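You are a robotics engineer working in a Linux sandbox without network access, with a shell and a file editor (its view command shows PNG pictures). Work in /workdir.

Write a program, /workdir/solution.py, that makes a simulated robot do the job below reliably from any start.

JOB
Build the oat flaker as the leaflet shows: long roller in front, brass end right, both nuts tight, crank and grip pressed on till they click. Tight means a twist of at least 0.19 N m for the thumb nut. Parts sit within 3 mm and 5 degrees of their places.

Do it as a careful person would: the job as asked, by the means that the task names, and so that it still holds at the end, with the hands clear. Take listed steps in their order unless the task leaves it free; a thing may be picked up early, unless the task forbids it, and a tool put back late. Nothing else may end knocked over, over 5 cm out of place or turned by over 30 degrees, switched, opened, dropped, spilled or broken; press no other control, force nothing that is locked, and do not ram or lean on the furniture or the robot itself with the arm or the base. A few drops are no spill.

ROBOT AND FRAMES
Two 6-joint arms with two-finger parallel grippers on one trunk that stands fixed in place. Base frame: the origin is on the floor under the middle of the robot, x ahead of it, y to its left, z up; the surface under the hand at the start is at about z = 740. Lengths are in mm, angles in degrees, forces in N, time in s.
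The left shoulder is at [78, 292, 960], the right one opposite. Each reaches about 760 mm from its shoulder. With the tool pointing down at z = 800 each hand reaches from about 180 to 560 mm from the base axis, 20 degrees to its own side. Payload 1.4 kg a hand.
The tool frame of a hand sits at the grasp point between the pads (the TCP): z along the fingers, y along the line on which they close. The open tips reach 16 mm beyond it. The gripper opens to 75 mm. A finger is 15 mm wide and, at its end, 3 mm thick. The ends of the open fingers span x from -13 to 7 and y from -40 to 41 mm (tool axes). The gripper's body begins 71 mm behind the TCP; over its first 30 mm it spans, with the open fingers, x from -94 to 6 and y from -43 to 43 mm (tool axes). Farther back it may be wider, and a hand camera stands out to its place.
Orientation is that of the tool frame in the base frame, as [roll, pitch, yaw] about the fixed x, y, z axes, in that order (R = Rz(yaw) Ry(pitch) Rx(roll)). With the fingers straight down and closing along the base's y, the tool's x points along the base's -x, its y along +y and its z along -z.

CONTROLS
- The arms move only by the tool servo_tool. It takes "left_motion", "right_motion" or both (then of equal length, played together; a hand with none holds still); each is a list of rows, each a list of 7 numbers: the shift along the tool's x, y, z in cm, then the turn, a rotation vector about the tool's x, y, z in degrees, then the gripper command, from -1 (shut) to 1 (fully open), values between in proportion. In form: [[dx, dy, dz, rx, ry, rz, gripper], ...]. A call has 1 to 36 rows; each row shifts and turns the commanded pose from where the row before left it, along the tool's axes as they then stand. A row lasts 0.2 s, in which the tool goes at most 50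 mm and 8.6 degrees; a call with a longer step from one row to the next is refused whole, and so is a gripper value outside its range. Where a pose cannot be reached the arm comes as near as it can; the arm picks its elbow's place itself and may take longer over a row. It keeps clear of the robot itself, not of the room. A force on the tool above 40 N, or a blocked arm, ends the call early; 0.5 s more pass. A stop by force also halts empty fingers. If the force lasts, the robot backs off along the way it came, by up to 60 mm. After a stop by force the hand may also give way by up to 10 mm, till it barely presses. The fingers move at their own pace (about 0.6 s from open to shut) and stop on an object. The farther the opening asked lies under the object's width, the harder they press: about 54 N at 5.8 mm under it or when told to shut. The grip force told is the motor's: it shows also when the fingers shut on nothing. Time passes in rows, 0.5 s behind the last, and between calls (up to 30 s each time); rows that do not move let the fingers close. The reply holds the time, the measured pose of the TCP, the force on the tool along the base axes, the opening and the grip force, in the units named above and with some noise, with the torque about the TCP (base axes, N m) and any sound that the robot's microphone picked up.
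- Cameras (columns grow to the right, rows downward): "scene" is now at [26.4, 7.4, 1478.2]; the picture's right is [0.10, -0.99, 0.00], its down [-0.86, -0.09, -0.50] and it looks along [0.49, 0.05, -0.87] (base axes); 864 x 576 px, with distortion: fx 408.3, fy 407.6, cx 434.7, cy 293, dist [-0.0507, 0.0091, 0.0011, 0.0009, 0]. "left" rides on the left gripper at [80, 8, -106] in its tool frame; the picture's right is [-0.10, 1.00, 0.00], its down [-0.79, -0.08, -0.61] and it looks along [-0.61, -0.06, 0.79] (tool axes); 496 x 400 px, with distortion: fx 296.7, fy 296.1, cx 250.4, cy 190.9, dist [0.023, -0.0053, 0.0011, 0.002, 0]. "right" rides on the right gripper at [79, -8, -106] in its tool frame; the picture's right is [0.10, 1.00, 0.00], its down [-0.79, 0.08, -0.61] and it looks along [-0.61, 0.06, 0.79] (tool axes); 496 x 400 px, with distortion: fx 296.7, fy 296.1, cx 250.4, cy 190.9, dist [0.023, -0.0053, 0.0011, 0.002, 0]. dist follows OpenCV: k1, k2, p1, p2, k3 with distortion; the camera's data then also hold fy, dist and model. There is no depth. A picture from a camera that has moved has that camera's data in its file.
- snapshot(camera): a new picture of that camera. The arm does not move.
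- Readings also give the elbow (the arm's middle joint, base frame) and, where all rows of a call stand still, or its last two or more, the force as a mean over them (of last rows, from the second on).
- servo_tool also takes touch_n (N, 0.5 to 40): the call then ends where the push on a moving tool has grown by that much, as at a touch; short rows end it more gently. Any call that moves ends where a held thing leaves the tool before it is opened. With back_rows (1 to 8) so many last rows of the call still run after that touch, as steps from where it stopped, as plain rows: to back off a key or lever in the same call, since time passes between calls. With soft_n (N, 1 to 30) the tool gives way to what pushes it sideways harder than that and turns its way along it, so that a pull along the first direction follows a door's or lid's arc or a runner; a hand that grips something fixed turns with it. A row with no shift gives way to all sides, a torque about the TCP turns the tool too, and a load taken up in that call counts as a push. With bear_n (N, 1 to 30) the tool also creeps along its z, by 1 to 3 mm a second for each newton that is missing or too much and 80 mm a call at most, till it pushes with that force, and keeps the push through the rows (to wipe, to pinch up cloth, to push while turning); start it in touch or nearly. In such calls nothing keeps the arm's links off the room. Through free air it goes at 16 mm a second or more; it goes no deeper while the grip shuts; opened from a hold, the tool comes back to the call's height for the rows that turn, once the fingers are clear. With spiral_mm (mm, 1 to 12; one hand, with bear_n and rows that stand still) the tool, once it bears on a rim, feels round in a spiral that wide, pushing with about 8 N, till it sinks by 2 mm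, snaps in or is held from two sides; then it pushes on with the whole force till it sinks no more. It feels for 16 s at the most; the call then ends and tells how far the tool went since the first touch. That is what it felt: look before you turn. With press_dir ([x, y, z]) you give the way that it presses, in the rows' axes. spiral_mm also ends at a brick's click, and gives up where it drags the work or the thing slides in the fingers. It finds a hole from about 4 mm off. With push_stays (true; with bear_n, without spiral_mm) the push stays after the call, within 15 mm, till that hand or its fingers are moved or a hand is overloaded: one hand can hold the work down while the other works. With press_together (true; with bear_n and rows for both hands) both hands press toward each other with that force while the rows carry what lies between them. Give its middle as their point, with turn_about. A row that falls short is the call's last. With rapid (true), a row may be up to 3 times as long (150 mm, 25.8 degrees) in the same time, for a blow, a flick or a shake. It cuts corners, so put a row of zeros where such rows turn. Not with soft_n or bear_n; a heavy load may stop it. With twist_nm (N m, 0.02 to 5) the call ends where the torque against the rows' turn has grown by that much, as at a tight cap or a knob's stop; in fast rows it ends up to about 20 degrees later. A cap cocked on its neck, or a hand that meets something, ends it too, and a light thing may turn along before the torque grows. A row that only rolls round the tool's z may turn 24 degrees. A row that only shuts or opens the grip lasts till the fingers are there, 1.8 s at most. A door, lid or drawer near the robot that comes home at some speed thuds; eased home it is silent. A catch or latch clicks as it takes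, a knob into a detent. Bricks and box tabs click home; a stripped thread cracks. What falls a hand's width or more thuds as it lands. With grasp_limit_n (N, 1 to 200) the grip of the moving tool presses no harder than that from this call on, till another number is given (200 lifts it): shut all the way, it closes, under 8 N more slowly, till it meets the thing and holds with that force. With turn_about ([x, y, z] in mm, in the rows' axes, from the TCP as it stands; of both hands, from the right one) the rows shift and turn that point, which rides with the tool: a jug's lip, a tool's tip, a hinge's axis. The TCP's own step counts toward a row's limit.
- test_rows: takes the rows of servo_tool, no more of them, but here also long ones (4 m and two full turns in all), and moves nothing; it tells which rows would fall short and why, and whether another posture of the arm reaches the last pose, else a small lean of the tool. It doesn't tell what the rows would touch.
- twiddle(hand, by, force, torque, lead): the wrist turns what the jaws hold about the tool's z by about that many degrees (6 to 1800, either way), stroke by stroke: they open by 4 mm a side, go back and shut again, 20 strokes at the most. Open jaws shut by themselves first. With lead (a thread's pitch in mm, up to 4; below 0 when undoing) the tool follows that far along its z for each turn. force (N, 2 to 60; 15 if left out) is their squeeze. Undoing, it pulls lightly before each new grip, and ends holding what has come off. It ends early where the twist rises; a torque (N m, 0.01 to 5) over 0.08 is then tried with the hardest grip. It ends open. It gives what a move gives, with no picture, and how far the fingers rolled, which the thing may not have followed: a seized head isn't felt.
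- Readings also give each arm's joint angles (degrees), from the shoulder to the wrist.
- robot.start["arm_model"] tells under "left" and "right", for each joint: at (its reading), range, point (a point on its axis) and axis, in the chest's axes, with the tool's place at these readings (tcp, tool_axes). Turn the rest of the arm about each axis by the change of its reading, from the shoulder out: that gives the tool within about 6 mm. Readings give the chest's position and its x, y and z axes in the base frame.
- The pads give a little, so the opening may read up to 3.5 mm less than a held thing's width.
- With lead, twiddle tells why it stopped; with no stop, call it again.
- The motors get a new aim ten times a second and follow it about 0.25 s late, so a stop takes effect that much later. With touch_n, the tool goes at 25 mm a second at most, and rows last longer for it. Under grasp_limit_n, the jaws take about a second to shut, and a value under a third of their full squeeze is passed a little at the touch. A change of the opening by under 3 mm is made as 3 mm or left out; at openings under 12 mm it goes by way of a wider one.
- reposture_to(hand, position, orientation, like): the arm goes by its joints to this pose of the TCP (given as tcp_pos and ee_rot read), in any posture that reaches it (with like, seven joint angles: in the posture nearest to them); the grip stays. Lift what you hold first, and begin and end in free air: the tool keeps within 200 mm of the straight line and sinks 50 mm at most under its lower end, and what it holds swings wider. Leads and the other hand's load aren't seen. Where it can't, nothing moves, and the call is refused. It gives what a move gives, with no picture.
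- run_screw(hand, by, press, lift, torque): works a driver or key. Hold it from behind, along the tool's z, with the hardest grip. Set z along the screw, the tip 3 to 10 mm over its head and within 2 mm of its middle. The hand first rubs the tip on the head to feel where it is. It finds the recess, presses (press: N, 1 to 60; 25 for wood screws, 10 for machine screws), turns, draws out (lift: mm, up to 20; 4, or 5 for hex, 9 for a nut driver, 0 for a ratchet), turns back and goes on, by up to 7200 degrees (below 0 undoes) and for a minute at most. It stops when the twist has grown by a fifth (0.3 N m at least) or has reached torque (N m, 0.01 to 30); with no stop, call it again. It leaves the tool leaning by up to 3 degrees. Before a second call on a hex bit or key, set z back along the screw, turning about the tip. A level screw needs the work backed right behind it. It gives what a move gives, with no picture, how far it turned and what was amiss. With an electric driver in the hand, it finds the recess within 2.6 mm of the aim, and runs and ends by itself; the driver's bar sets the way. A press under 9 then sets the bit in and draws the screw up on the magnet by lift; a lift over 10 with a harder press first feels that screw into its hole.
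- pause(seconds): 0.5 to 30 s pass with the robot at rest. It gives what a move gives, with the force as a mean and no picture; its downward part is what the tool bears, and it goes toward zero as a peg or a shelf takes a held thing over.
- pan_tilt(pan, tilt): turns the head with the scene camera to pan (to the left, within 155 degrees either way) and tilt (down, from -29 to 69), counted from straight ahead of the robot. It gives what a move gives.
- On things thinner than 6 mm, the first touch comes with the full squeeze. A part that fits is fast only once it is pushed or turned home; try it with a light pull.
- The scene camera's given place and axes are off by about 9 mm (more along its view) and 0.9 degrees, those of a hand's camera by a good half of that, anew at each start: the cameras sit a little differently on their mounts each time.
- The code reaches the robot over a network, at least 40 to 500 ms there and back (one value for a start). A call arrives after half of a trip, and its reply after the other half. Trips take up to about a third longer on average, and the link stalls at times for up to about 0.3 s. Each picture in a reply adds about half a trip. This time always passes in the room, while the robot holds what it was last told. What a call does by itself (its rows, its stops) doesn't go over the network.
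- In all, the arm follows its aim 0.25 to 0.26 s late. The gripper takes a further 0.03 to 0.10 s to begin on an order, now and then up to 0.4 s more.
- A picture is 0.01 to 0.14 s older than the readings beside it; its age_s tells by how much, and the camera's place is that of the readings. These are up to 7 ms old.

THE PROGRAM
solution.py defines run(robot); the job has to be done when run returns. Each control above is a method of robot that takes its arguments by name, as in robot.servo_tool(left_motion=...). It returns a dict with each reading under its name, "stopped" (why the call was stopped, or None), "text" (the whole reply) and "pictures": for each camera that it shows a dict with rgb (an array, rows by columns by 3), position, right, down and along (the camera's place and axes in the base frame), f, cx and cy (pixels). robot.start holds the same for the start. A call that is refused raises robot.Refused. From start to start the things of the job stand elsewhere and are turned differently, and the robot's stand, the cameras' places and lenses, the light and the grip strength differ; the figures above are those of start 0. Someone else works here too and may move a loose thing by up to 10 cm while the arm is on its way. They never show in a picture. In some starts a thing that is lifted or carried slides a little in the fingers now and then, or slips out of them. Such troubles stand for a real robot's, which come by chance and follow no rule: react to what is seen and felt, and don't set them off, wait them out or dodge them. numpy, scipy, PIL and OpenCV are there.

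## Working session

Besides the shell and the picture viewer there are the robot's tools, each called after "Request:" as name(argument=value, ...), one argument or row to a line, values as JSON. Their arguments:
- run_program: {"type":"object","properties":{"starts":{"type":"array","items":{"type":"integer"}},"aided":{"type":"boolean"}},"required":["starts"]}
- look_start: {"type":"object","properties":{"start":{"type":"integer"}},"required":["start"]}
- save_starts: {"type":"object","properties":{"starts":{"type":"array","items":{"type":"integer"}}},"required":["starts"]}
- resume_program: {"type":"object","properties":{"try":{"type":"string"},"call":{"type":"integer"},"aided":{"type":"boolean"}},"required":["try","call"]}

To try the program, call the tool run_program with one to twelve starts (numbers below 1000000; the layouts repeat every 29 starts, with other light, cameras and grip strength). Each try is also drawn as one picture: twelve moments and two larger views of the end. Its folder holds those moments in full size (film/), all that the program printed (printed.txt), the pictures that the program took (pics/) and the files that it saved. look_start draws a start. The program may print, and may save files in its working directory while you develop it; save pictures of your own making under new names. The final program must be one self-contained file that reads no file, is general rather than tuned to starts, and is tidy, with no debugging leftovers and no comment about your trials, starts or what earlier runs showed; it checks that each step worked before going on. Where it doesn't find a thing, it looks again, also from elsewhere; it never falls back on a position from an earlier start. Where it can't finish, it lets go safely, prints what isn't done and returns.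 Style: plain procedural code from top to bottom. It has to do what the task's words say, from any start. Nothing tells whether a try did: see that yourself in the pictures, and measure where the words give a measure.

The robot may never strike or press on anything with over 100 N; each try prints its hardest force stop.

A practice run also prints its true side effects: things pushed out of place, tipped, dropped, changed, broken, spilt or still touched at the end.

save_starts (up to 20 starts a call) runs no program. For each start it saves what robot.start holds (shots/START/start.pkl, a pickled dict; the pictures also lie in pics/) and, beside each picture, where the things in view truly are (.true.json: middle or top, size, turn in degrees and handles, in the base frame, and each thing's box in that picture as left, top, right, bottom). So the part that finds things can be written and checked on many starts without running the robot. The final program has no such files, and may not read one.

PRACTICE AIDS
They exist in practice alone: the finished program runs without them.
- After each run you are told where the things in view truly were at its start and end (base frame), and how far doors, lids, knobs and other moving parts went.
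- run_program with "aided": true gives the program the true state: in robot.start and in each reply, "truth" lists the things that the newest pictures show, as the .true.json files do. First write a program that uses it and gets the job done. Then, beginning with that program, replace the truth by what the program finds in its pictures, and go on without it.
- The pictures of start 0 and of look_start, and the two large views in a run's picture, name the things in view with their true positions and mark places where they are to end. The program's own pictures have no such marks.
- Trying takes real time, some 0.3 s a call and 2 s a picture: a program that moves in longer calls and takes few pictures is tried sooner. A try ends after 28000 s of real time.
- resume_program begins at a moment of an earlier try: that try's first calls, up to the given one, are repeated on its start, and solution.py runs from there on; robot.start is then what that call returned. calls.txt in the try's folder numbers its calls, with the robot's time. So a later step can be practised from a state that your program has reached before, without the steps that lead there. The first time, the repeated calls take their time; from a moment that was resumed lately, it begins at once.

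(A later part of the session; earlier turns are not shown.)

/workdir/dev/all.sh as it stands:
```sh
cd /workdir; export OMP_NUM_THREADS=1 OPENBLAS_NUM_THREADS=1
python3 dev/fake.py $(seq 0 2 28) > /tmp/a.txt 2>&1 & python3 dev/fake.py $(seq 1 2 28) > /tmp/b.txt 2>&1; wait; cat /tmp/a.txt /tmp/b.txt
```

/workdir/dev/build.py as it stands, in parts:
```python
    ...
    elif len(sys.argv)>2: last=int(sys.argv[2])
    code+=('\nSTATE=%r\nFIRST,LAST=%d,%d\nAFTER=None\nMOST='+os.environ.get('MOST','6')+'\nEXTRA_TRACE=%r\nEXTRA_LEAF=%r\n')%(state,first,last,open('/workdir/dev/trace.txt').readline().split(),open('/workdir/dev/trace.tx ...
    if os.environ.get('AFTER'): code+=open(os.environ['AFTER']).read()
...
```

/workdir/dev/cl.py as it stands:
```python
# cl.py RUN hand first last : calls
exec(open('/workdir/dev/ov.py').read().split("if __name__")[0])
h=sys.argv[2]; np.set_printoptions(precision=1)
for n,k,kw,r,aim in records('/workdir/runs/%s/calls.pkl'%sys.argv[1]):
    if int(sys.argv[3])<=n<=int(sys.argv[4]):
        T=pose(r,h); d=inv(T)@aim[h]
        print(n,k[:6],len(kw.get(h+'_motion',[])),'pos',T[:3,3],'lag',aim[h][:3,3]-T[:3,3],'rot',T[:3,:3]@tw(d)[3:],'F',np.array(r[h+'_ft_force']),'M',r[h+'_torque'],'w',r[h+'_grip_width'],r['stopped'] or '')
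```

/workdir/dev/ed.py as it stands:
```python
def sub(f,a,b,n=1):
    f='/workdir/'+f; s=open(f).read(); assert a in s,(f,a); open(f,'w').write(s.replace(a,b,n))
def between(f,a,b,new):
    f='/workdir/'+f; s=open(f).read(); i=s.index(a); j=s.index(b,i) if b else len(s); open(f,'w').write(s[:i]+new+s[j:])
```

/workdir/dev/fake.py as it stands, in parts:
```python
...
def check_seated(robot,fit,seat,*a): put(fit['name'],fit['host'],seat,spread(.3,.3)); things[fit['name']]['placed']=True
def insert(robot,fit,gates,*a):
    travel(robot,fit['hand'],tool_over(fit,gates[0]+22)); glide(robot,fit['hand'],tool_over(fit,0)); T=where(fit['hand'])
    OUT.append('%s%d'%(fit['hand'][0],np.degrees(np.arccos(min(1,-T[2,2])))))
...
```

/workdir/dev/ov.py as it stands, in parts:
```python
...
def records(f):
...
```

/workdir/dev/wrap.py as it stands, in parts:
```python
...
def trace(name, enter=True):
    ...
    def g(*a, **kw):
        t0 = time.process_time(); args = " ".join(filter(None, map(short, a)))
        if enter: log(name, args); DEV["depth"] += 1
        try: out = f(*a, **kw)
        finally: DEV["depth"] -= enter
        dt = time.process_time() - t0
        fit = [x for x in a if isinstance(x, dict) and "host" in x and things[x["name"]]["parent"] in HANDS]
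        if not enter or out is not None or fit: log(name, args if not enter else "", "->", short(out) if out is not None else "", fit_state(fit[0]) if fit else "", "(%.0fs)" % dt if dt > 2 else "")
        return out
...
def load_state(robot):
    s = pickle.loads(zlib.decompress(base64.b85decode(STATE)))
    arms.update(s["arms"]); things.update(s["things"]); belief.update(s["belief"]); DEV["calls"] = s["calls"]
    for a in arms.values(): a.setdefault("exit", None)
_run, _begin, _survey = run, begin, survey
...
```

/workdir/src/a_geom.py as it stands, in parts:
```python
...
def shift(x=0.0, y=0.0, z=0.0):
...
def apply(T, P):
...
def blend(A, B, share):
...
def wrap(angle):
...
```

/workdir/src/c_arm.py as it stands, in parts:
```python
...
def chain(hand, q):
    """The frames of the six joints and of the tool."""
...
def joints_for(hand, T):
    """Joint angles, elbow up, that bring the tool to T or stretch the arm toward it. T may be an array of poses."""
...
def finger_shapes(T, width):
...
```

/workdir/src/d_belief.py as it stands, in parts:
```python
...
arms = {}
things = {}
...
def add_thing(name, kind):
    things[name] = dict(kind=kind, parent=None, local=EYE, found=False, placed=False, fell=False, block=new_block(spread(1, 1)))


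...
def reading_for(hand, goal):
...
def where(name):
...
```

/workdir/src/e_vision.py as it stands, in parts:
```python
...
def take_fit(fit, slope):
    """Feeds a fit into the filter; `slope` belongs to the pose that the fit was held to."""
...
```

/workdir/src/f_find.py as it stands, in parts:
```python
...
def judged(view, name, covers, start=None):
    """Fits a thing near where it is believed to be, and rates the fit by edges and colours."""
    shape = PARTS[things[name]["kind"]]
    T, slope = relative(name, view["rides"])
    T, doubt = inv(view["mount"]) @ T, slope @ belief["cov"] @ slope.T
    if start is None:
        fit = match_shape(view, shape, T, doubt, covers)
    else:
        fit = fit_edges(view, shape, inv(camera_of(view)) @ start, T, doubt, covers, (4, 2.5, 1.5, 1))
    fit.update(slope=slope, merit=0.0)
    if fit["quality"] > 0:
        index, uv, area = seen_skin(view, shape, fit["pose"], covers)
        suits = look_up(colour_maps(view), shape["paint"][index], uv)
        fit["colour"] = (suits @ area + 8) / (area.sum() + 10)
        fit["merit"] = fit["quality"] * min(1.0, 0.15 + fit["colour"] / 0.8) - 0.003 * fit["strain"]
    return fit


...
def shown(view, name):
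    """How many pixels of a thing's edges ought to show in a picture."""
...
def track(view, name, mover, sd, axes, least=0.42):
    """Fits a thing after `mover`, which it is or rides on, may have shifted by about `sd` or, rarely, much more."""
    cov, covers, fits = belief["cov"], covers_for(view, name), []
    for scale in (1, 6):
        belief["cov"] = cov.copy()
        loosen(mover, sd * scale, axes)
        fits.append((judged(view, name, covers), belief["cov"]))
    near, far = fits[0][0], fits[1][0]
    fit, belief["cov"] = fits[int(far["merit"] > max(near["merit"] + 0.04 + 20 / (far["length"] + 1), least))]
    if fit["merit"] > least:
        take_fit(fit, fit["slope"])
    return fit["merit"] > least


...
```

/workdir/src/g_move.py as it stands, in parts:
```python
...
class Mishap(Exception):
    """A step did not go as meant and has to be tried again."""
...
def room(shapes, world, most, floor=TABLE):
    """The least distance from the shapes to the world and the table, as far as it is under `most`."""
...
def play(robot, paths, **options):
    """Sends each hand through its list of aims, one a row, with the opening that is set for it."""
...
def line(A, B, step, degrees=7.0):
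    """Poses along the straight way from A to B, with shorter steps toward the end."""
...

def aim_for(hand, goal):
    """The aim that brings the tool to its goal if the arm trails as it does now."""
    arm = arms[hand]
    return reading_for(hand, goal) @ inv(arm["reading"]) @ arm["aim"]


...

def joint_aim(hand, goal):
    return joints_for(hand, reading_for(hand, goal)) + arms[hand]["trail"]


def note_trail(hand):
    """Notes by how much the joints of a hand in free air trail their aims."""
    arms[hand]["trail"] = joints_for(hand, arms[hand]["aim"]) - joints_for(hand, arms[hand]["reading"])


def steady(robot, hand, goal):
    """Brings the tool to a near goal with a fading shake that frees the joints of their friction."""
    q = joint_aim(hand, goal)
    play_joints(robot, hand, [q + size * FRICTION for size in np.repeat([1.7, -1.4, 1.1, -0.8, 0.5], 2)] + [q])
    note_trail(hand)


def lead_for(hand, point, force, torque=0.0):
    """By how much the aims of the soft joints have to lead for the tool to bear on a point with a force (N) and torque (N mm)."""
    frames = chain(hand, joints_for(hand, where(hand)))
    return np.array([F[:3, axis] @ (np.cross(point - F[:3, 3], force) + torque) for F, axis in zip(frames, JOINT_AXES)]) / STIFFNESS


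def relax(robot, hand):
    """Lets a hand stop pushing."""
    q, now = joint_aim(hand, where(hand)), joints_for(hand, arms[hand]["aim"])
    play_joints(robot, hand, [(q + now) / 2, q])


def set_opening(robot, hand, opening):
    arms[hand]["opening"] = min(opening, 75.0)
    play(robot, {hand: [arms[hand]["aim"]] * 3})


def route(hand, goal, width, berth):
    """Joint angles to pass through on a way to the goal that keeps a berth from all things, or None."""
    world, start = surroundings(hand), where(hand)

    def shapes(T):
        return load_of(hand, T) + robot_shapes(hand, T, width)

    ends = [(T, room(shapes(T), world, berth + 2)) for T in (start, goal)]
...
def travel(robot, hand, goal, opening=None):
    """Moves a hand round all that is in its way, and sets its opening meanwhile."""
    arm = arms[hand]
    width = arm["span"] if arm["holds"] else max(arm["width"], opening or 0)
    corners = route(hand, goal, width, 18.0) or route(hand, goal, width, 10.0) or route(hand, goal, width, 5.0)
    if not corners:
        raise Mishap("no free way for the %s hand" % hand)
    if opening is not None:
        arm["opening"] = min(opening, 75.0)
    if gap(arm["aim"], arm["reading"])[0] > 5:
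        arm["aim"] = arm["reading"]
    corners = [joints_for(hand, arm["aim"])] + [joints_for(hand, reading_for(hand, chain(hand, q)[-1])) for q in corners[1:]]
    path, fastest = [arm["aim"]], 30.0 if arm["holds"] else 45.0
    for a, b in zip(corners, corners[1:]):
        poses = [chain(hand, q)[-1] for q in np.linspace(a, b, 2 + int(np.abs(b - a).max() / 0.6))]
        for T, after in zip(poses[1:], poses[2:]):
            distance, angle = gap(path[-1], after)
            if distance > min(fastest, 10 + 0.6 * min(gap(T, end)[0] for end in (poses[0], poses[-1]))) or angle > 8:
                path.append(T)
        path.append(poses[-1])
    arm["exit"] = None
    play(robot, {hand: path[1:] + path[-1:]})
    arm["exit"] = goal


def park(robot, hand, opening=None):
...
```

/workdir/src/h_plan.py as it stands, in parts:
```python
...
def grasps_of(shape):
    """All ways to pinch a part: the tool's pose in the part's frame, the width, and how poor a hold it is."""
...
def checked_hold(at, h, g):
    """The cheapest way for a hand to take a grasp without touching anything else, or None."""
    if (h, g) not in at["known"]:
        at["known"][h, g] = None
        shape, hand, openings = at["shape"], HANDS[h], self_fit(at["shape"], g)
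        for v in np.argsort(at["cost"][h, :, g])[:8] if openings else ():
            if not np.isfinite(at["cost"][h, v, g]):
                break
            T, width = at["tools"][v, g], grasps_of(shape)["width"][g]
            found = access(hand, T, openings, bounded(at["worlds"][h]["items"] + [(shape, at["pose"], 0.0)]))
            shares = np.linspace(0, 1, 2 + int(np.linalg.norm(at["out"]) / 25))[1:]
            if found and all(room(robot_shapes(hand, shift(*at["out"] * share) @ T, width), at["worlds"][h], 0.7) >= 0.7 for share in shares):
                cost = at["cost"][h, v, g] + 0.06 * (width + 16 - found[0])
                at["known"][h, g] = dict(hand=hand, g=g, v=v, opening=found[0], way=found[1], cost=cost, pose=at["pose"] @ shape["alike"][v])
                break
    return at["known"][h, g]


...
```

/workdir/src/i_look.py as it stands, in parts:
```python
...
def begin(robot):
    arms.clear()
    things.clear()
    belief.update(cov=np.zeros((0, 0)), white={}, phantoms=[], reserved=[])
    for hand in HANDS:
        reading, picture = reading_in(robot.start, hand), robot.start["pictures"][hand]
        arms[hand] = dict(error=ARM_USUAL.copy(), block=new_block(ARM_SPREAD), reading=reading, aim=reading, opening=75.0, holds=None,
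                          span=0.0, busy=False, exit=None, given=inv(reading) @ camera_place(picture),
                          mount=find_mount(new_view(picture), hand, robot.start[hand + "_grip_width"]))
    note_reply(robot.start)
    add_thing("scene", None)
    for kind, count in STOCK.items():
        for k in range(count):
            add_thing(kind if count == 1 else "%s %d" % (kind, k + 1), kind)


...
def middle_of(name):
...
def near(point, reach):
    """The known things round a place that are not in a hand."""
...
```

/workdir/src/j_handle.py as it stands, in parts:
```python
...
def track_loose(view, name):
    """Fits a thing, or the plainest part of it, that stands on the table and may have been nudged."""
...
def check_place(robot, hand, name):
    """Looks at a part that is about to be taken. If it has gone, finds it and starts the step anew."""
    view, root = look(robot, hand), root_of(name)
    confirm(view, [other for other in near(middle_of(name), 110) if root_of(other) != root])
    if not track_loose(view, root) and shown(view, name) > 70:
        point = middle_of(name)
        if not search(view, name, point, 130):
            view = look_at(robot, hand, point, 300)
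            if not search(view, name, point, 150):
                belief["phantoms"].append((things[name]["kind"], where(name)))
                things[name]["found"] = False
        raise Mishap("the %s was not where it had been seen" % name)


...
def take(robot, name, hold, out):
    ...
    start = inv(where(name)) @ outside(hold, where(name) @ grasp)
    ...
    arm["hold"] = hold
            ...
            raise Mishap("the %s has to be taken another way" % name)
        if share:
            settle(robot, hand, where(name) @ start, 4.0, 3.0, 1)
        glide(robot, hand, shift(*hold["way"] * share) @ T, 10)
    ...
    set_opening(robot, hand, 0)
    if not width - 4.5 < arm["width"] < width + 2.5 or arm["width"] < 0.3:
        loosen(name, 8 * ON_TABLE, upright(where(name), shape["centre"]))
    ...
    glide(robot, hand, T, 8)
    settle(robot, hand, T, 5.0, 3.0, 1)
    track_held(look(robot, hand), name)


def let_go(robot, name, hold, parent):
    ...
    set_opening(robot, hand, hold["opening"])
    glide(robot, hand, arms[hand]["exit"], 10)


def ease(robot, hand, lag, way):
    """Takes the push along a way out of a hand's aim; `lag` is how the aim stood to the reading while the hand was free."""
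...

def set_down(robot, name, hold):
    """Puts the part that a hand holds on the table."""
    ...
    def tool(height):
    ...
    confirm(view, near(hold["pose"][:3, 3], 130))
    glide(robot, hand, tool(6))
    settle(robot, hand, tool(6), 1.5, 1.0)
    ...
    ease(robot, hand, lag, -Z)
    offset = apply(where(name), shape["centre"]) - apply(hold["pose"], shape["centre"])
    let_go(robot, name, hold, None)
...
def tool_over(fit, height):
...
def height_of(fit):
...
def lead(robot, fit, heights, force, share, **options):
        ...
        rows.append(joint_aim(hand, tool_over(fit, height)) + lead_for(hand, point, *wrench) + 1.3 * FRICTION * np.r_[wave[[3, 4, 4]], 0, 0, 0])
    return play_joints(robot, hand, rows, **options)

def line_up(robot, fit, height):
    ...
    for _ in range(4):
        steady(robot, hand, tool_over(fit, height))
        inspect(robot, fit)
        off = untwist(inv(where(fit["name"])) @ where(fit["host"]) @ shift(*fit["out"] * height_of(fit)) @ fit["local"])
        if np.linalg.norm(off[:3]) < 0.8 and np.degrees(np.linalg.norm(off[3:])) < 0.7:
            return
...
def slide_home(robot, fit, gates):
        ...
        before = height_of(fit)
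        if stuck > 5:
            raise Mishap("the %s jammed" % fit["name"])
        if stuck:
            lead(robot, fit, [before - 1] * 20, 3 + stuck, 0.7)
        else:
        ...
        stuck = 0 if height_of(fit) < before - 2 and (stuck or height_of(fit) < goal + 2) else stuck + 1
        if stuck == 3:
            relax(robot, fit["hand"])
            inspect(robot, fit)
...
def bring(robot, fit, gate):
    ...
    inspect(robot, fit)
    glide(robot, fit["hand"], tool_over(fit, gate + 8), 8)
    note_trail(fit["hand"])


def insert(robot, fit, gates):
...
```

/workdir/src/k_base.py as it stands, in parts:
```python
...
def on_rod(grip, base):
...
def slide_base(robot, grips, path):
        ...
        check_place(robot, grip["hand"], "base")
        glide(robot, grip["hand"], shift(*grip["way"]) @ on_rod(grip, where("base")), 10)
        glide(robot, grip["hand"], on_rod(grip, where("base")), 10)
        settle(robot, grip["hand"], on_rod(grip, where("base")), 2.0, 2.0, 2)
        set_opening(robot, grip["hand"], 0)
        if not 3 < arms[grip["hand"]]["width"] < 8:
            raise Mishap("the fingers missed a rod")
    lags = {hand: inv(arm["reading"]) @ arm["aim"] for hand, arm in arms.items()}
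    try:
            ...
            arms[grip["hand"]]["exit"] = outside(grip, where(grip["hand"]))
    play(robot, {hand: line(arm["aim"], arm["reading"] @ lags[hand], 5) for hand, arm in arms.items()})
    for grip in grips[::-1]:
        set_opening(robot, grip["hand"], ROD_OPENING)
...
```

```bash
cd /workdir; export OMP_NUM_THREADS=1 OPENBLAS_NUM_THREADS=1; python3 dev/ov.py 018_start0 3 430 417:keeper_2:130 417:keeper_2:130:raw 437:keeper_2:130 437:keeper_2:130:raw 348:short:160 311:bearing_4:110; grep -n "^ 18[5-9]\|^ 17[0-6]\|^ 41[6-8]" runs/018_start0/log.txt | cut -c1-170
```

```text
77: 171   293   track cheek 1 True m0.87/q0.87/L1082/s0 m0.87/q0.87/L1083/s0 moved [ 0.   0.1  0.   0.   0.  -0. ]
78: 171   293   track cheek 2 True m0.77/q0.77/L451/s2 m0.78/q0.78/L448/s0 moved [-0.5  0.3  0.1 -0.   0.   0.1]
79: 171   293   confirm base:0.71
80: 171   293   inspect <cheek 1> -> True off [ -1.4  -0.9 140. ] rot [-0.3  0.2  0.2] F [-1.  2. -2.] 
81: 173   296   track cheek 1 True m0.87/q0.87/L1082/s0 m0.87/q0.87/L1082/s0 moved [-0.  0.  0.  0.  0.  0.]
82: 173   296   track cheek 2 True m0.77/q0.77/L452/s1 m0.77/q0.77/L452/s0 moved [ 0.2 -0.2 -0.  -0.   0.   0.1]
83: 173   296   confirm base:0.74
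84: 173   296   inspect <cheek 1> -> True off [ -0.8  -0.8 138.9] rot [-0.   0.1  0.1] F [-2.  2. -3.] 
85: 175   300   track cheek 1 True m0.88/q0.88/L1083/s0 m0.88/q0.88/L1083/s0 moved [ 0.  0.  0.  0.  0. -0.]
86: 175   300   track cheek 2 True m0.79/q0.80/L429/s1 m0.80/q0.80/L425/s0 moved [-0.1  0.3  0.  -0.   0.  -0. ]
87: 175   300   confirm base:0.70
88: 175   300   inspect <cheek 1> -> True off [  0.9   0.5 140.6] rot [ 0.2 -0.1  0. ] F [-0. -0. -2.] 
89: 176   303   lead <cheek 1> 139..131 0 0 -> {..} off [ -0.1   0.3 132.9] rot [0.1 0.1 0. ] F [ 2. -1. -1.] 
90: 176   303  enter  ->  off [ -0.1   0.3 132.9] rot [0.1 0.1 0. ] F [ 2. -1. -1.] (2s)
91: 176   303  slide_home <cheek 1> (136,5.5)
100: 185   340   lead <cheek 1> 4*20 5 0.7 -> {..} off [-1.2 -0.3  4. ] rot [-0.7  0.4  0.1] F [-2.  1.  4.] 
101: 187   341   track cheek 1 True m0.53/q0.54/L973/s3 m0.71/q0.72/L903/s4 moved [-0.  -0.8 -4.  -1.2  0.3  0.2]
102: 187   341   track base True m0.78/q0.79/L918/s4 m0.79/q0.79/L918/s2 moved [-0.5  0.9  0.6  0.2  0.1  0. ]
103: 187   341   confirm cheek2:0.75
104: 187   341   inspect <cheek 1> -> True off [-0.5 -0.7  0.6] rot [-0.2  0.2  0.1] F [-6.  3. -2.] 
105: 188   342  slide_home  ->  off [-0.1 -0.5  0.9] rot [-0.2  0.2  0.1] F [-4.  3. -2.] 
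106: 188   342 insert  ->  off [-0.1 -0.5  0.9] rot [-0.2  0.2  0.1] F [-4.  3. -2.] (4s)
107: 188   342 let_go cheek 1 [left g711 v1 open34 cost0.4 way[-22.  -1.  39.]] base
108: 189   344  set_opening left 34.0 ->   
468: 417   759   track keeper 2 True m0.48/q0.75/L518/s1 m0.49/q0.77/L524/s1 moved [ 0.   0.2  0.1  0.1 -0.1 -0.1]
469: 417   759   track base True m0.69/q0.77/L342/s5 m0.71/q0.78/L342/s0 moved [ 1.1 -0.4 -0.1  0.   0.  -0. ]
470: 417   759   confirm long:0.74 cheek2:0.77 bearing4:0.58 cheek1:0.81 bearing3:0.67 bearing2:0.60 short:0.51
471: 417   759   inspect <keeper 2> -> True off [0.  0.4 7.5] rot [ 0.   0.1 -0.2] F [-2.  3. -1.] 
472: 418   764   lead <keeper 2> 7*20 6 0.7 -> {..} off [ 0.2 -0.6  6.7] rot [0.1 0.1 0. ] F [-2.  3.  4.] 
```

View /tmp/m.png

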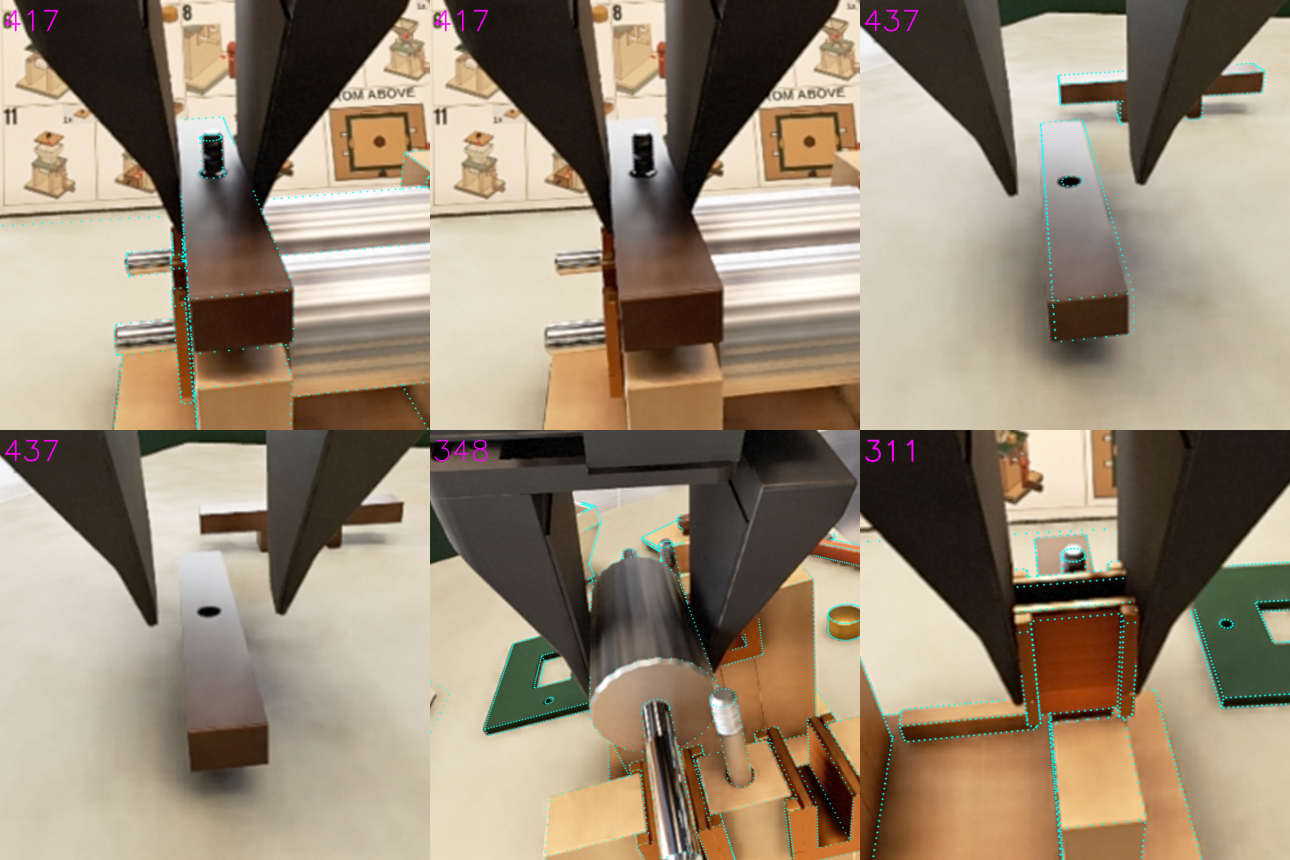

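```bash
cd /workdir; export OMP_NUM_THREADS=1 OPENBLAS_NUM_THREADS=1; cat > /tmp/a.py <<'E'
exec(open('/workdir/dev/ov.py').read().split("if __name__")[0])
R={r['call']:r for r in records('/workdir/runs/018_start0/looks.pkl')}
for c in R:
  if 395<c<418:
    r=R[c]; K=r['things']['keeper 2'][1]; tool=inv(r['mount']); g=inv(K)@tool
    print(c,r['things']['keeper 2'][2],'tool in keeper',g[:3,3],'z',g[:3,2],'tips',apply(g,[(-5,0,16),(6.3,0,16)]).round(1).tolist())
g=grasps_of(PARTS['keeper'])['pose'][231]; print(g[:3,3],g[:3,2],apply(g,[(-5,0,16),(6.3,0,16)]))
E
python3 /tmp/a.py; python3 dev/cl.py 018_start0 left 390 400 | cut -c1-150
```

```text
402 left tool in keeper [-0.07  3.15 23.06] z [-0.01 -0.5  -0.86] tips [[-0.2, -9.2, 11.8], [-0.2, 0.5, 6.1]]
404 left tool in keeper [-0.06  2.5  23.73] z [-0.01 -0.5  -0.87] tips [[-0.2, -9.8, 12.4], [-0.2, -0.0, 6.7]]
407 left tool in keeper [-0.06  2.56 23.88] z [-0.01 -0.5  -0.87] tips [[-0.2, -9.7, 12.5], [-0.2, 0.1, 6.9]]
409 left tool in keeper [-0.08  2.39 24.01] z [-0.01 -0.49 -0.87] tips [[-0.2, -9.9, 12.6], [-0.2, -0.0, 7.0]]
417 left tool in keeper [-0.09  2.2  23.91] z [-0.01 -0.5  -0.87] tips [[-0.2, -10.1, 12.5], [-0.3, -0.3, 6.9]]
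[ 0.    4.8  24.31] [ 0.   -0.5  -0.87] [[ 0.   -7.53 12.96]
 [ 0.    2.25  7.31]]
390 servo_ 15 pos [450.8 588.8 805.3] lag [ 2.8 -3.1 -2. ] rot [-0.1 -0.3 -0.6] F [-2.6 -3.1  0.1] M [0.0, 0.05, -0.02] w 34.3 
392 servo_ 1 pos [456.3 586.4 802.3] lag [ 1.8 -4.2 -1.5] rot [-0.3 -0.1 -0.7] F [2.7 2.  1.4] M [-0.04, 0.06, -0.02] w 34.3 
393 servo_ 3 pos [461.1 576.5 785.6] lag [ 1.5 -3.3 -1.7] rot [-0.   0.  -0.6] F [-2.5 -1.3  1.5] M [0.03, -0.04, -0.03] w 34.3 
395 servo_ 4 pos [471.8 567.3 764.7] lag [-1.7 -3.  -3.3] rot [-0.   0.3 -0.5] F [-0.5 -0.4  0.6] M [-0.03, 0.0, -0.06] w 34.3 
396 servo_ 1 pos [467.2 567.1 760.9] lag [-0.7 -2.5 -0.5] rot [ 0.2  0.3 -0.5] F [ 6.7  5.5 -1.5] M [-0.07, 0.09, 0.09] w 34.3 
397 servo_ 1 pos [467.4 565.5 760.9] lag [ 0.1 -0.4  2.3] rot [ 0.6 -0.1 -0.4] F [-3.7 -2.   0.7] M [-0.01, -0.03, -0.02] w 34.3 
398 servo_ 1 pos [468.  567.4 762.1] lag [ 0.3 -0.2  3.9] rot [ 0.7 -0.2 -0.4] F [-1.8 -3.7 -0.4] M [0.01, 0.01, 0.02] w 34.3 
399 servo_ 1 pos [468.1 567.4 762.1] lag [ 0.4 -0.   5.5] rot [ 0.7 -0.2 -0.3] F [ 2.5  3.2 -1.3] M [-0.01, 0.03, 0.0] w 34.3 
400 servo_ 3 pos [468.  567.3 762.6] lag [0.5 0.1 5. ] rot [ 0.7 -0.2 -0.3] F [ 2.5  2.8 -0.6] M [-0.04, 0.01, 0.0] w 17.0 
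```

```bash
cd /workdir; export OMP_NUM_THREADS=1 OPENBLAS_NUM_THREADS=1; for h in left right; do python3 dev/cl.py 015_start0 $h 105 108 | cut -c1-150; done; python3 - <<'E'
exec(open('dev/ed.py').read())
between('src/g_move.py','def aim_for(','def lead_for(','''def joint_aim(hand, goal):
    """The joint angles to aim at, so that the tool truly comes to the goal."""
    return joints_for(hand, reading_for(hand, goal)) + arms[hand]["trail"]


def note_trail(hand, share=1.0):
    """Notes by how much the joints of a hand in free air trail their aims."""
    arm = arms[hand]
    arm["trail"] = arm["trail"] + share * (joints_for(hand, arm["aim"]) - joints_for(hand, arm["reading"]) - arm["trail"])


def play_joints(robot, rows, **options):
    """Sends each hand through its rows of joint angles."""
    paths = {hand: [arms[hand]["aim"]] for hand in rows}
    for row in zip(*rows.values()):
        goals = {hand: chain(hand, q)[-1] for hand, q in zip(rows, row)}
        count = 1 + int(max(max(np.divide(gap(paths[hand][-1], T), (45, 8.3))) for hand, T in goals.items()))
        for hand, T in goals.items():
            paths[hand] += [blend(paths[hand][-1], T, (k + 1) / count) for k in range(count)]
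    return play(robot, {hand: path[1:] for hand, path in paths.items()}, **options)


def glide(robot, hand, goal, step=12.0, shake=False):
    """Moves the tool straight to a goal. A fading shake at the end frees the joints of their friction."""
    rows = [joint_aim(hand, T) for T in line(where(hand), goal, step)]
    if shake:
        rows = rows[:-1] + [rows[-1] + size * FRICTION for size in np.repeat([1.6, -1.35, 1.1, -0.8, 0.5], 2)] + rows[-1:]
    play_joints(robot, {hand: rows})


def settle(robot, hand, goal, mm=1.2, degrees=0.8, tries=2):
    """Brings the tool closely to a goal in free air."""
    for _ in range(tries):
        glide(robot, hand, goal, 9, True)
        distance, angle = gap(where(hand), goal)
        note_trail(hand, 1.0 if distance > 2 else 0.6)
        if distance < mm and angle < degrees:
            return


''')
sub('src/g_move.py','play_joints(robot, hand, [(q + now) / 2, q])','play_joints(robot, {hand: [(q + now) / 2, q]})')
sub('src/g_move.py','''    arm["exit"] = goal
''','''    arm["exit"] = goal
    note_trail(hand)
''')
sub('src/i_look.py','exit=None,','exit=None, trail=np.zeros(6),')
sub('dev/fake.py','exit=None,','exit=None,trail=np.zeros(6),')
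sub('dev/wrap.py','a.setdefault("exit", None)','a.setdefault("exit", None); a.setdefault("trail", np.zeros(6))\n    for t in things.values(): t.setdefault("vouched", False)')
sub('src/d_belief.py','fell=False,','fell=False, vouched=False,\n                       ')
# tracking less bound to colour
sub('src/f_find.py','''    fit.update(slope=slope, merit=0.0)''','''    fit.update(slope=slope, merit=0.0, trust=0.0)''')
sub('src/f_find.py','''- 0.003 * fit["strain"]
    return fit''','''- 0.003 * fit["strain"]
        fit["trust"] = fit["quality"] * min(1.0, 0.6 + 0.6 * fit["colour"]) - 0.003 * fit["strain"]
    return fit''')
sub('src/f_find.py','''fits[int(far["merit"] > max(near["merit"] + 0.04 + 20 / (far["length"] + 1), least))]
    if fit["merit"] > least:
        take_fit(fit, fit["slope"])
    return fit["merit"] > least''','''fits[int(far["trust"] > max(near["trust"] + 0.04 + 20 / (far["length"] + 1), least + 0.05))]
    if fit["trust"] > least:
        take_fit(fit, fit["slope"])
    return fit["trust"] > least''')
sub('src/j_handle.py','''    if not track_loose(view, root) and shown(view, name) > 70:
        point = middle_of(name)
''','''    if not track_loose(view, root) and shown(view, name) > 70 and not things[name]["vouched"]:
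        point = middle_of(name)
''')
sub('src/j_handle.py','''        raise Mishap("the %s was not where''','''        things[name]["vouched"] = things[name]["found"] and np.linalg.norm(middle_of(name) - point) < 3
        raise Mishap("the %s was not where''')
between('src/j_handle.py','''        if share:
''','''    if not width - 4.5''','''        settle(robot, hand, shift(*hold["way"] * share) @ T, 3.0 if share else 1.3, 2.0 if share else 1.0)
    set_opening(robot, hand, 0)
    things[name]["vouched"] = False
''')
sub('src/j_handle.py','''    settle(robot, hand, T, 5.0, 3.0, 1)
''','''    note_trail(hand)
    if gap(where(hand), T)[0] > 6:
        glide(robot, hand, T, 8)
''')
sub('src/j_handle.py','''    glide(robot, hand, arms[hand]["exit"], 10)
''','''    glide(robot, hand, arms[hand]["exit"], 10)
    note_trail(hand)
''')
between('src/j_handle.py','def ease(','def set_down','')
between('src/j_handle.py','    glide(robot, hand, tool(6))','    offset = apply','''    settle(robot, hand, tool(7), 3.0, 2.0)
    glide(robot, hand, tool(-5), 3)
''')
sub('src/j_handle.py','''            arm["aim"] = arm["reading"]
            glide''','''            glide''')
sub('src/j_handle.py','return play_joints(robot, hand, rows, **options)','return play_joints(robot, {hand: rows}, **options)')
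sub('src/j_handle.py','steady(robot, hand, tool_over(fit, height))','settle(robot, hand, tool_over(fit, height), tries=1)')
sub('src/j_handle.py','np.linalg.norm(off[:3]) < 0.8 and np.degrees(np.linalg.norm(off[3:])) < 0.7','np.linalg.norm(off[:3]) < 1.1 and np.degrees(np.linalg.norm(off[3:])) < 0.8')
sub('src/j_handle.py','''    glide(robot, fit["hand"], tool_over(fit, gate + 8), 8)
    note_trail(fit["hand"])
''','''    settle(robot, fit["hand"], tool_over(fit, gate + 8), tries=1)
''')
sub('src/j_handle.py','[before - 1] * 20, 3 + stuck, 0.7','[before - 1] * 20, 2.5 + 2 * stuck, 0.7')
sub('src/j_handle.py','if stuck > 5:','if stuck > 4:')
sub('src/j_handle.py','''        if stuck == 3:
''','''        if stuck == 3 or stuck == 2 and height_of(fit) < 6:
''')
between('src/k_base.py','''        glide(robot, grip["hand"], shift(*grip["way"])''','''        set_opening(robot, grip["hand"], 0)''','''        settle(robot, grip["hand"], shift(*grip["way"]) @ on_rod(grip, where("base")), tries=1)
        settle(robot, grip["hand"], on_rod(grip, where("base")), 3.0, 3.0)
''')
between('src/k_base.py','    lags = {','    finally:','''    try:
        rows = {grip["hand"]: [joint_aim(grip["hand"], on_rod(grip, blend(A, B, share)))
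                               for A, B in zip(path, path[1:]) for share in (0.25, 0.5, 0.75, 1)] for grip in grips}
        play_joints(robot, rows)
        behind = {hand: rows[hand][-1] - joint_aim(hand, where(hand)) for hand in HANDS}
        play_joints(robot, {hand: [rows[hand][-1] + share * behind[hand] for share in np.linspace(0.15, 1, 7)] for hand in HANDS})
''')
between('src/k_base.py','    play(robot, {hand: line(arm["aim"], arm["reading"]','    for grip in grips[::-1]','''    relax(robot, *HANDS)
''')
between('src/g_move.py','def relax(','def set_opening','''def relax(robot, *hands):
    """Lets hands stop pushing."""
    play_joints(robot, {hand: np.linspace(joints_for(hand, arms[hand]["aim"]), joint_aim(hand, where(hand)), 4)[1:] for hand in hands})


''')
sub('src/h_plan.py','''                cost = at["cost"][h, v, g] + 0.06 * (width + 16 - found[0])
''','''                cramped = 4 - room(finger_shapes(T, width), at["worlds"][h], 4.0, TABLE - 2)
                cost = at["cost"][h, v, g] + 0.06 * (width + 16 - found[0]) + 0.4 * cramped
''')
sub('dev/fake.py',"def insert(robot,fit,gates,*a):","settle=lambda robot,hand,goal,*a,**k: glide(robot,hand,goal)\ndef insert(robot,fit,gates,*a):")
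E
grep -n "aim_for\|lag_of\|steady(" src/*.py; python3 dev/fake.py 0; MOST=3 python3 dev/build.py resume 018_start0 9 11
```

```text
105 servo_ 0 pos [520.9 175.4 800.8] lag [-1.7 -0.  -6.7] rot [0.5 0.5 0.1] F [-2.1  0.8  1.8] M [-0.11, -0.21, 0.01] w 5.5 
106 servo_ 21 pos [423.2 156.  801.4] lag [-15.   -3.1  -8. ] rot [ 0.6  2.3 -1.9] F [ 6.   0.  -2.2] M [-0.19, 0.21, 0.04] w 5.5 
107 servo_ 5 pos [411.  153.7 801.3] lag [-16.5  -3.2  -8.6] rot [ 0.6  3.  -1.8] F [ 5.7 -1.1 -7.6] M [-0.23, 0.06, 0.06] w 5.5 
108 servo_ 6 pos [412.3 155.1 800.7] lag [-2.9 -1.4 -6.2] rot [ 0.5  0.4 -0.4] F [ 0.4 -0.6  0.2] M [-0.1, 0.4, 0.04] w 5.5 
105 servo_ 3 pos [511.5  90.5 853.6] lag [-2.4 -0.8 -8.5] rot [-0.6  0.5  0.1] F [-0.4 -1.   0.5] M [-0.04, 0.29, 0.14] w 5.5 
106 servo_ 21 pos [421.2  71.5 856. ] lag [-16.   -6.2 -12. ] rot [-2.   2.3  1.4] F [11.9  5.9 -3. ] M [0.01, 0.41, 0.1] w 5.5 
107 servo_ 5 pos [411.   68.7 854.6] lag [-19.7  -9.7 -13.2] rot [-3.   3.4  1.5] F [ 5.4  3.9 -2.1] M [0.08, 0.29, -0.02] w 5.5 
108 servo_ 6 pos [412.5  68.5 853.6] lag [-3.8 -0.4 -7.6] rot [-0.7  0.2  0.9] F [ 0.5 -1.4 -1.4] M [0.23, 0.26, 0.06] w 5.5 
0 16s/4 ~nut  ~bear ~bear slide6/6(65,105) l29 l29 l14 l15 l15 l14 l21 l60 l15 *keep l30 r29 r59 r45
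resume at call 387
```

```bash
cd /workdir; ls src dev; wc -l src/*.py
```

```text
dev:
a5.py
after_g.py
after_k.py
after_survey.py
all.sh
base.py
basefit.py
basefit2.py
build.py
cl.py
crop.py
dims.py
ds.py
e1.py
e2.py
e3.py
e4.py
e5.py
ed.py
ehead.py
fake.py
fing.py
fing2.py
geo.py
kin.py
kin2.py
lay.py
lens.py
lg.sh
lib0.py
models.py
mont.py
off.py
ov.py
par.pkl
pm.py
pm2.py
states
t.py
t1.py
t2.py
t3.py
trace.txt
wrap.py

src:
a_geom.py
b_model.py
c_arm.py
c_parts.py
d_belief.py
e_vision.py
f_find.py
g_move.py
h_plan.py
i_look.py
j_handle.py
k_base.py
l_job.py
  164 src/a_geom.py
   49 src/b_model.py
   75 src/c_arm.py
  104 src/c_parts.py
  158 src/d_belief.py
  220 src/e_vision.py
  252 src/f_find.py
  235 src/g_move.py
  195 src/h_plan.py
  133 src/i_look.py
  281 src/j_handle.py
  120 src/k_base.py
   79 src/l_job.py
 2065 total
```

Request:
resume_program(
  try="018_start0",
  call=387,
)

```text
start 0: the program ran to its end; ended at 1152 s after 173 calls; force stops 0; side effects: flk keeper1 is still touched; flk driver is still touched; picture: runs/019_start0/film.png
truly, at the start (base frame, mm): flaker base middle [518.0, 130.0, 815.0], turned -93.0 degrees; flaker cheek middle [567.0, 280.0, 792.0], turned -74.0 degrees; bearing keeper middle [621.0, 536.0, 752.0], turned 29.0 degrees; bronze bearing middle [355.0, 242.0, 755.0], turned 10.0 degrees; bronze bearing middle [289.0, 181.0, 755.0], turned 7.0 degrees; flaker cheek middle [520.0, 399.0, 792.0], turned -123.0 degrees; bearing keeper middle [469.0, 569.0, 752.0], turned 37.0 degrees; bronze bearing middle [308.0, 46.0, 755.0], turned 145.0 degrees; bronze bearing middle [402.0, 216.0, 755.0], turned 19.0 degrees; long roller middle [358.0, 360.0, 768.0], turned 179.0 degrees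; short roller middle [429.0, 371.0, 768.0], turned 179.0 degrees; flaker deck middle [546.0, -71.0, 744.0], turned -90.0 degrees; flaker hopper middle [548.0, -241.0, 784.0], turned -149.0 degrees; flaker hopper lid middle [390.0, -270.0, 757.0], turned 113.0 degrees; flake box middle [389.0, -135.0, 762.0], turned 80.0 degrees; thumb nut middle [361.0, 131.0, 748.0], turned -62.0 degrees
truly, at the end (base frame, mm): flaker base middle [415.0, 108.0, 815.0], turned -87.0 degrees; flaker cheek middle [413.0, 153.0, 807.0], turned -87.0 degrees; bearing keeper middle [621.0, 536.0, 752.0], turned 29.0 degrees; bronze bearing middle [395.0, 152.0, 844.0], turned 93.0 degrees; bronze bearing middle [368.0, -32.0, 753.0], turned 14.0 degrees; flaker cheek middle [417.0, 62.0, 807.0], turned -87.0 degrees; bearing keeper middle [414.0, 152.0, 869.0], turned 93.0 degrees; bronze bearing middle [394.0, 61.0, 869.0], turned -85.0 degrees; bronze bearing middle [432.0, 155.0, 844.0], turned 93.0 degrees; long roller middle [409.0, 93.0, 869.0], turned 0.0 degrees; short roller middle [442.0, 107.0, 856.0], turned -9.0 degrees; flaker deck middle [546.0, -71.0, 744.0], turned -90.0 degrees; flaker hopper middle [548.0, -241.0, 784.0], turned -149.0 degrees; flaker hopper lid middle [390.0, -270.0, 757.0], turned 113.0 degrees; flake box middle [389.0, -135.0, 762.0], turned 80.0 degrees; thumb nut middle [490.0, 328.0, 748.0], turned -136.0 degrees
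keeper: the keeper 2 jammed
keeper: the keeper 2 jammed
keeper: the keeper 2 jammed
    ~~~~~~~^^^^^^^^^^^^^^^^^^^^^^^^^^^^^^^^^^^^^^^^^^
  File "solution.py", line 2041, in attempt
    step(robot, *details)
    ~~~~^^^^^^^^^^^^^^^^^
  File "solution.py", line 2055, in do_step
    step(robot, *details)
    ~~~~^^^^^^^^^^^^^^^^^
  File "solution.py", line 2167, in g
    if DEV["mishaps"] > int(MOST): raise RuntimeError("too many mishaps: %s" % e)
                                   ^^^^^^^^^^^^^^^^^^^^^^^^^^^^^^^^^^^^^^^^^^^^^^
RuntimeError: too many mishaps: the keeper 2 jammed

last step done None calls 560 real 807 cpu 25 sim 1152
```

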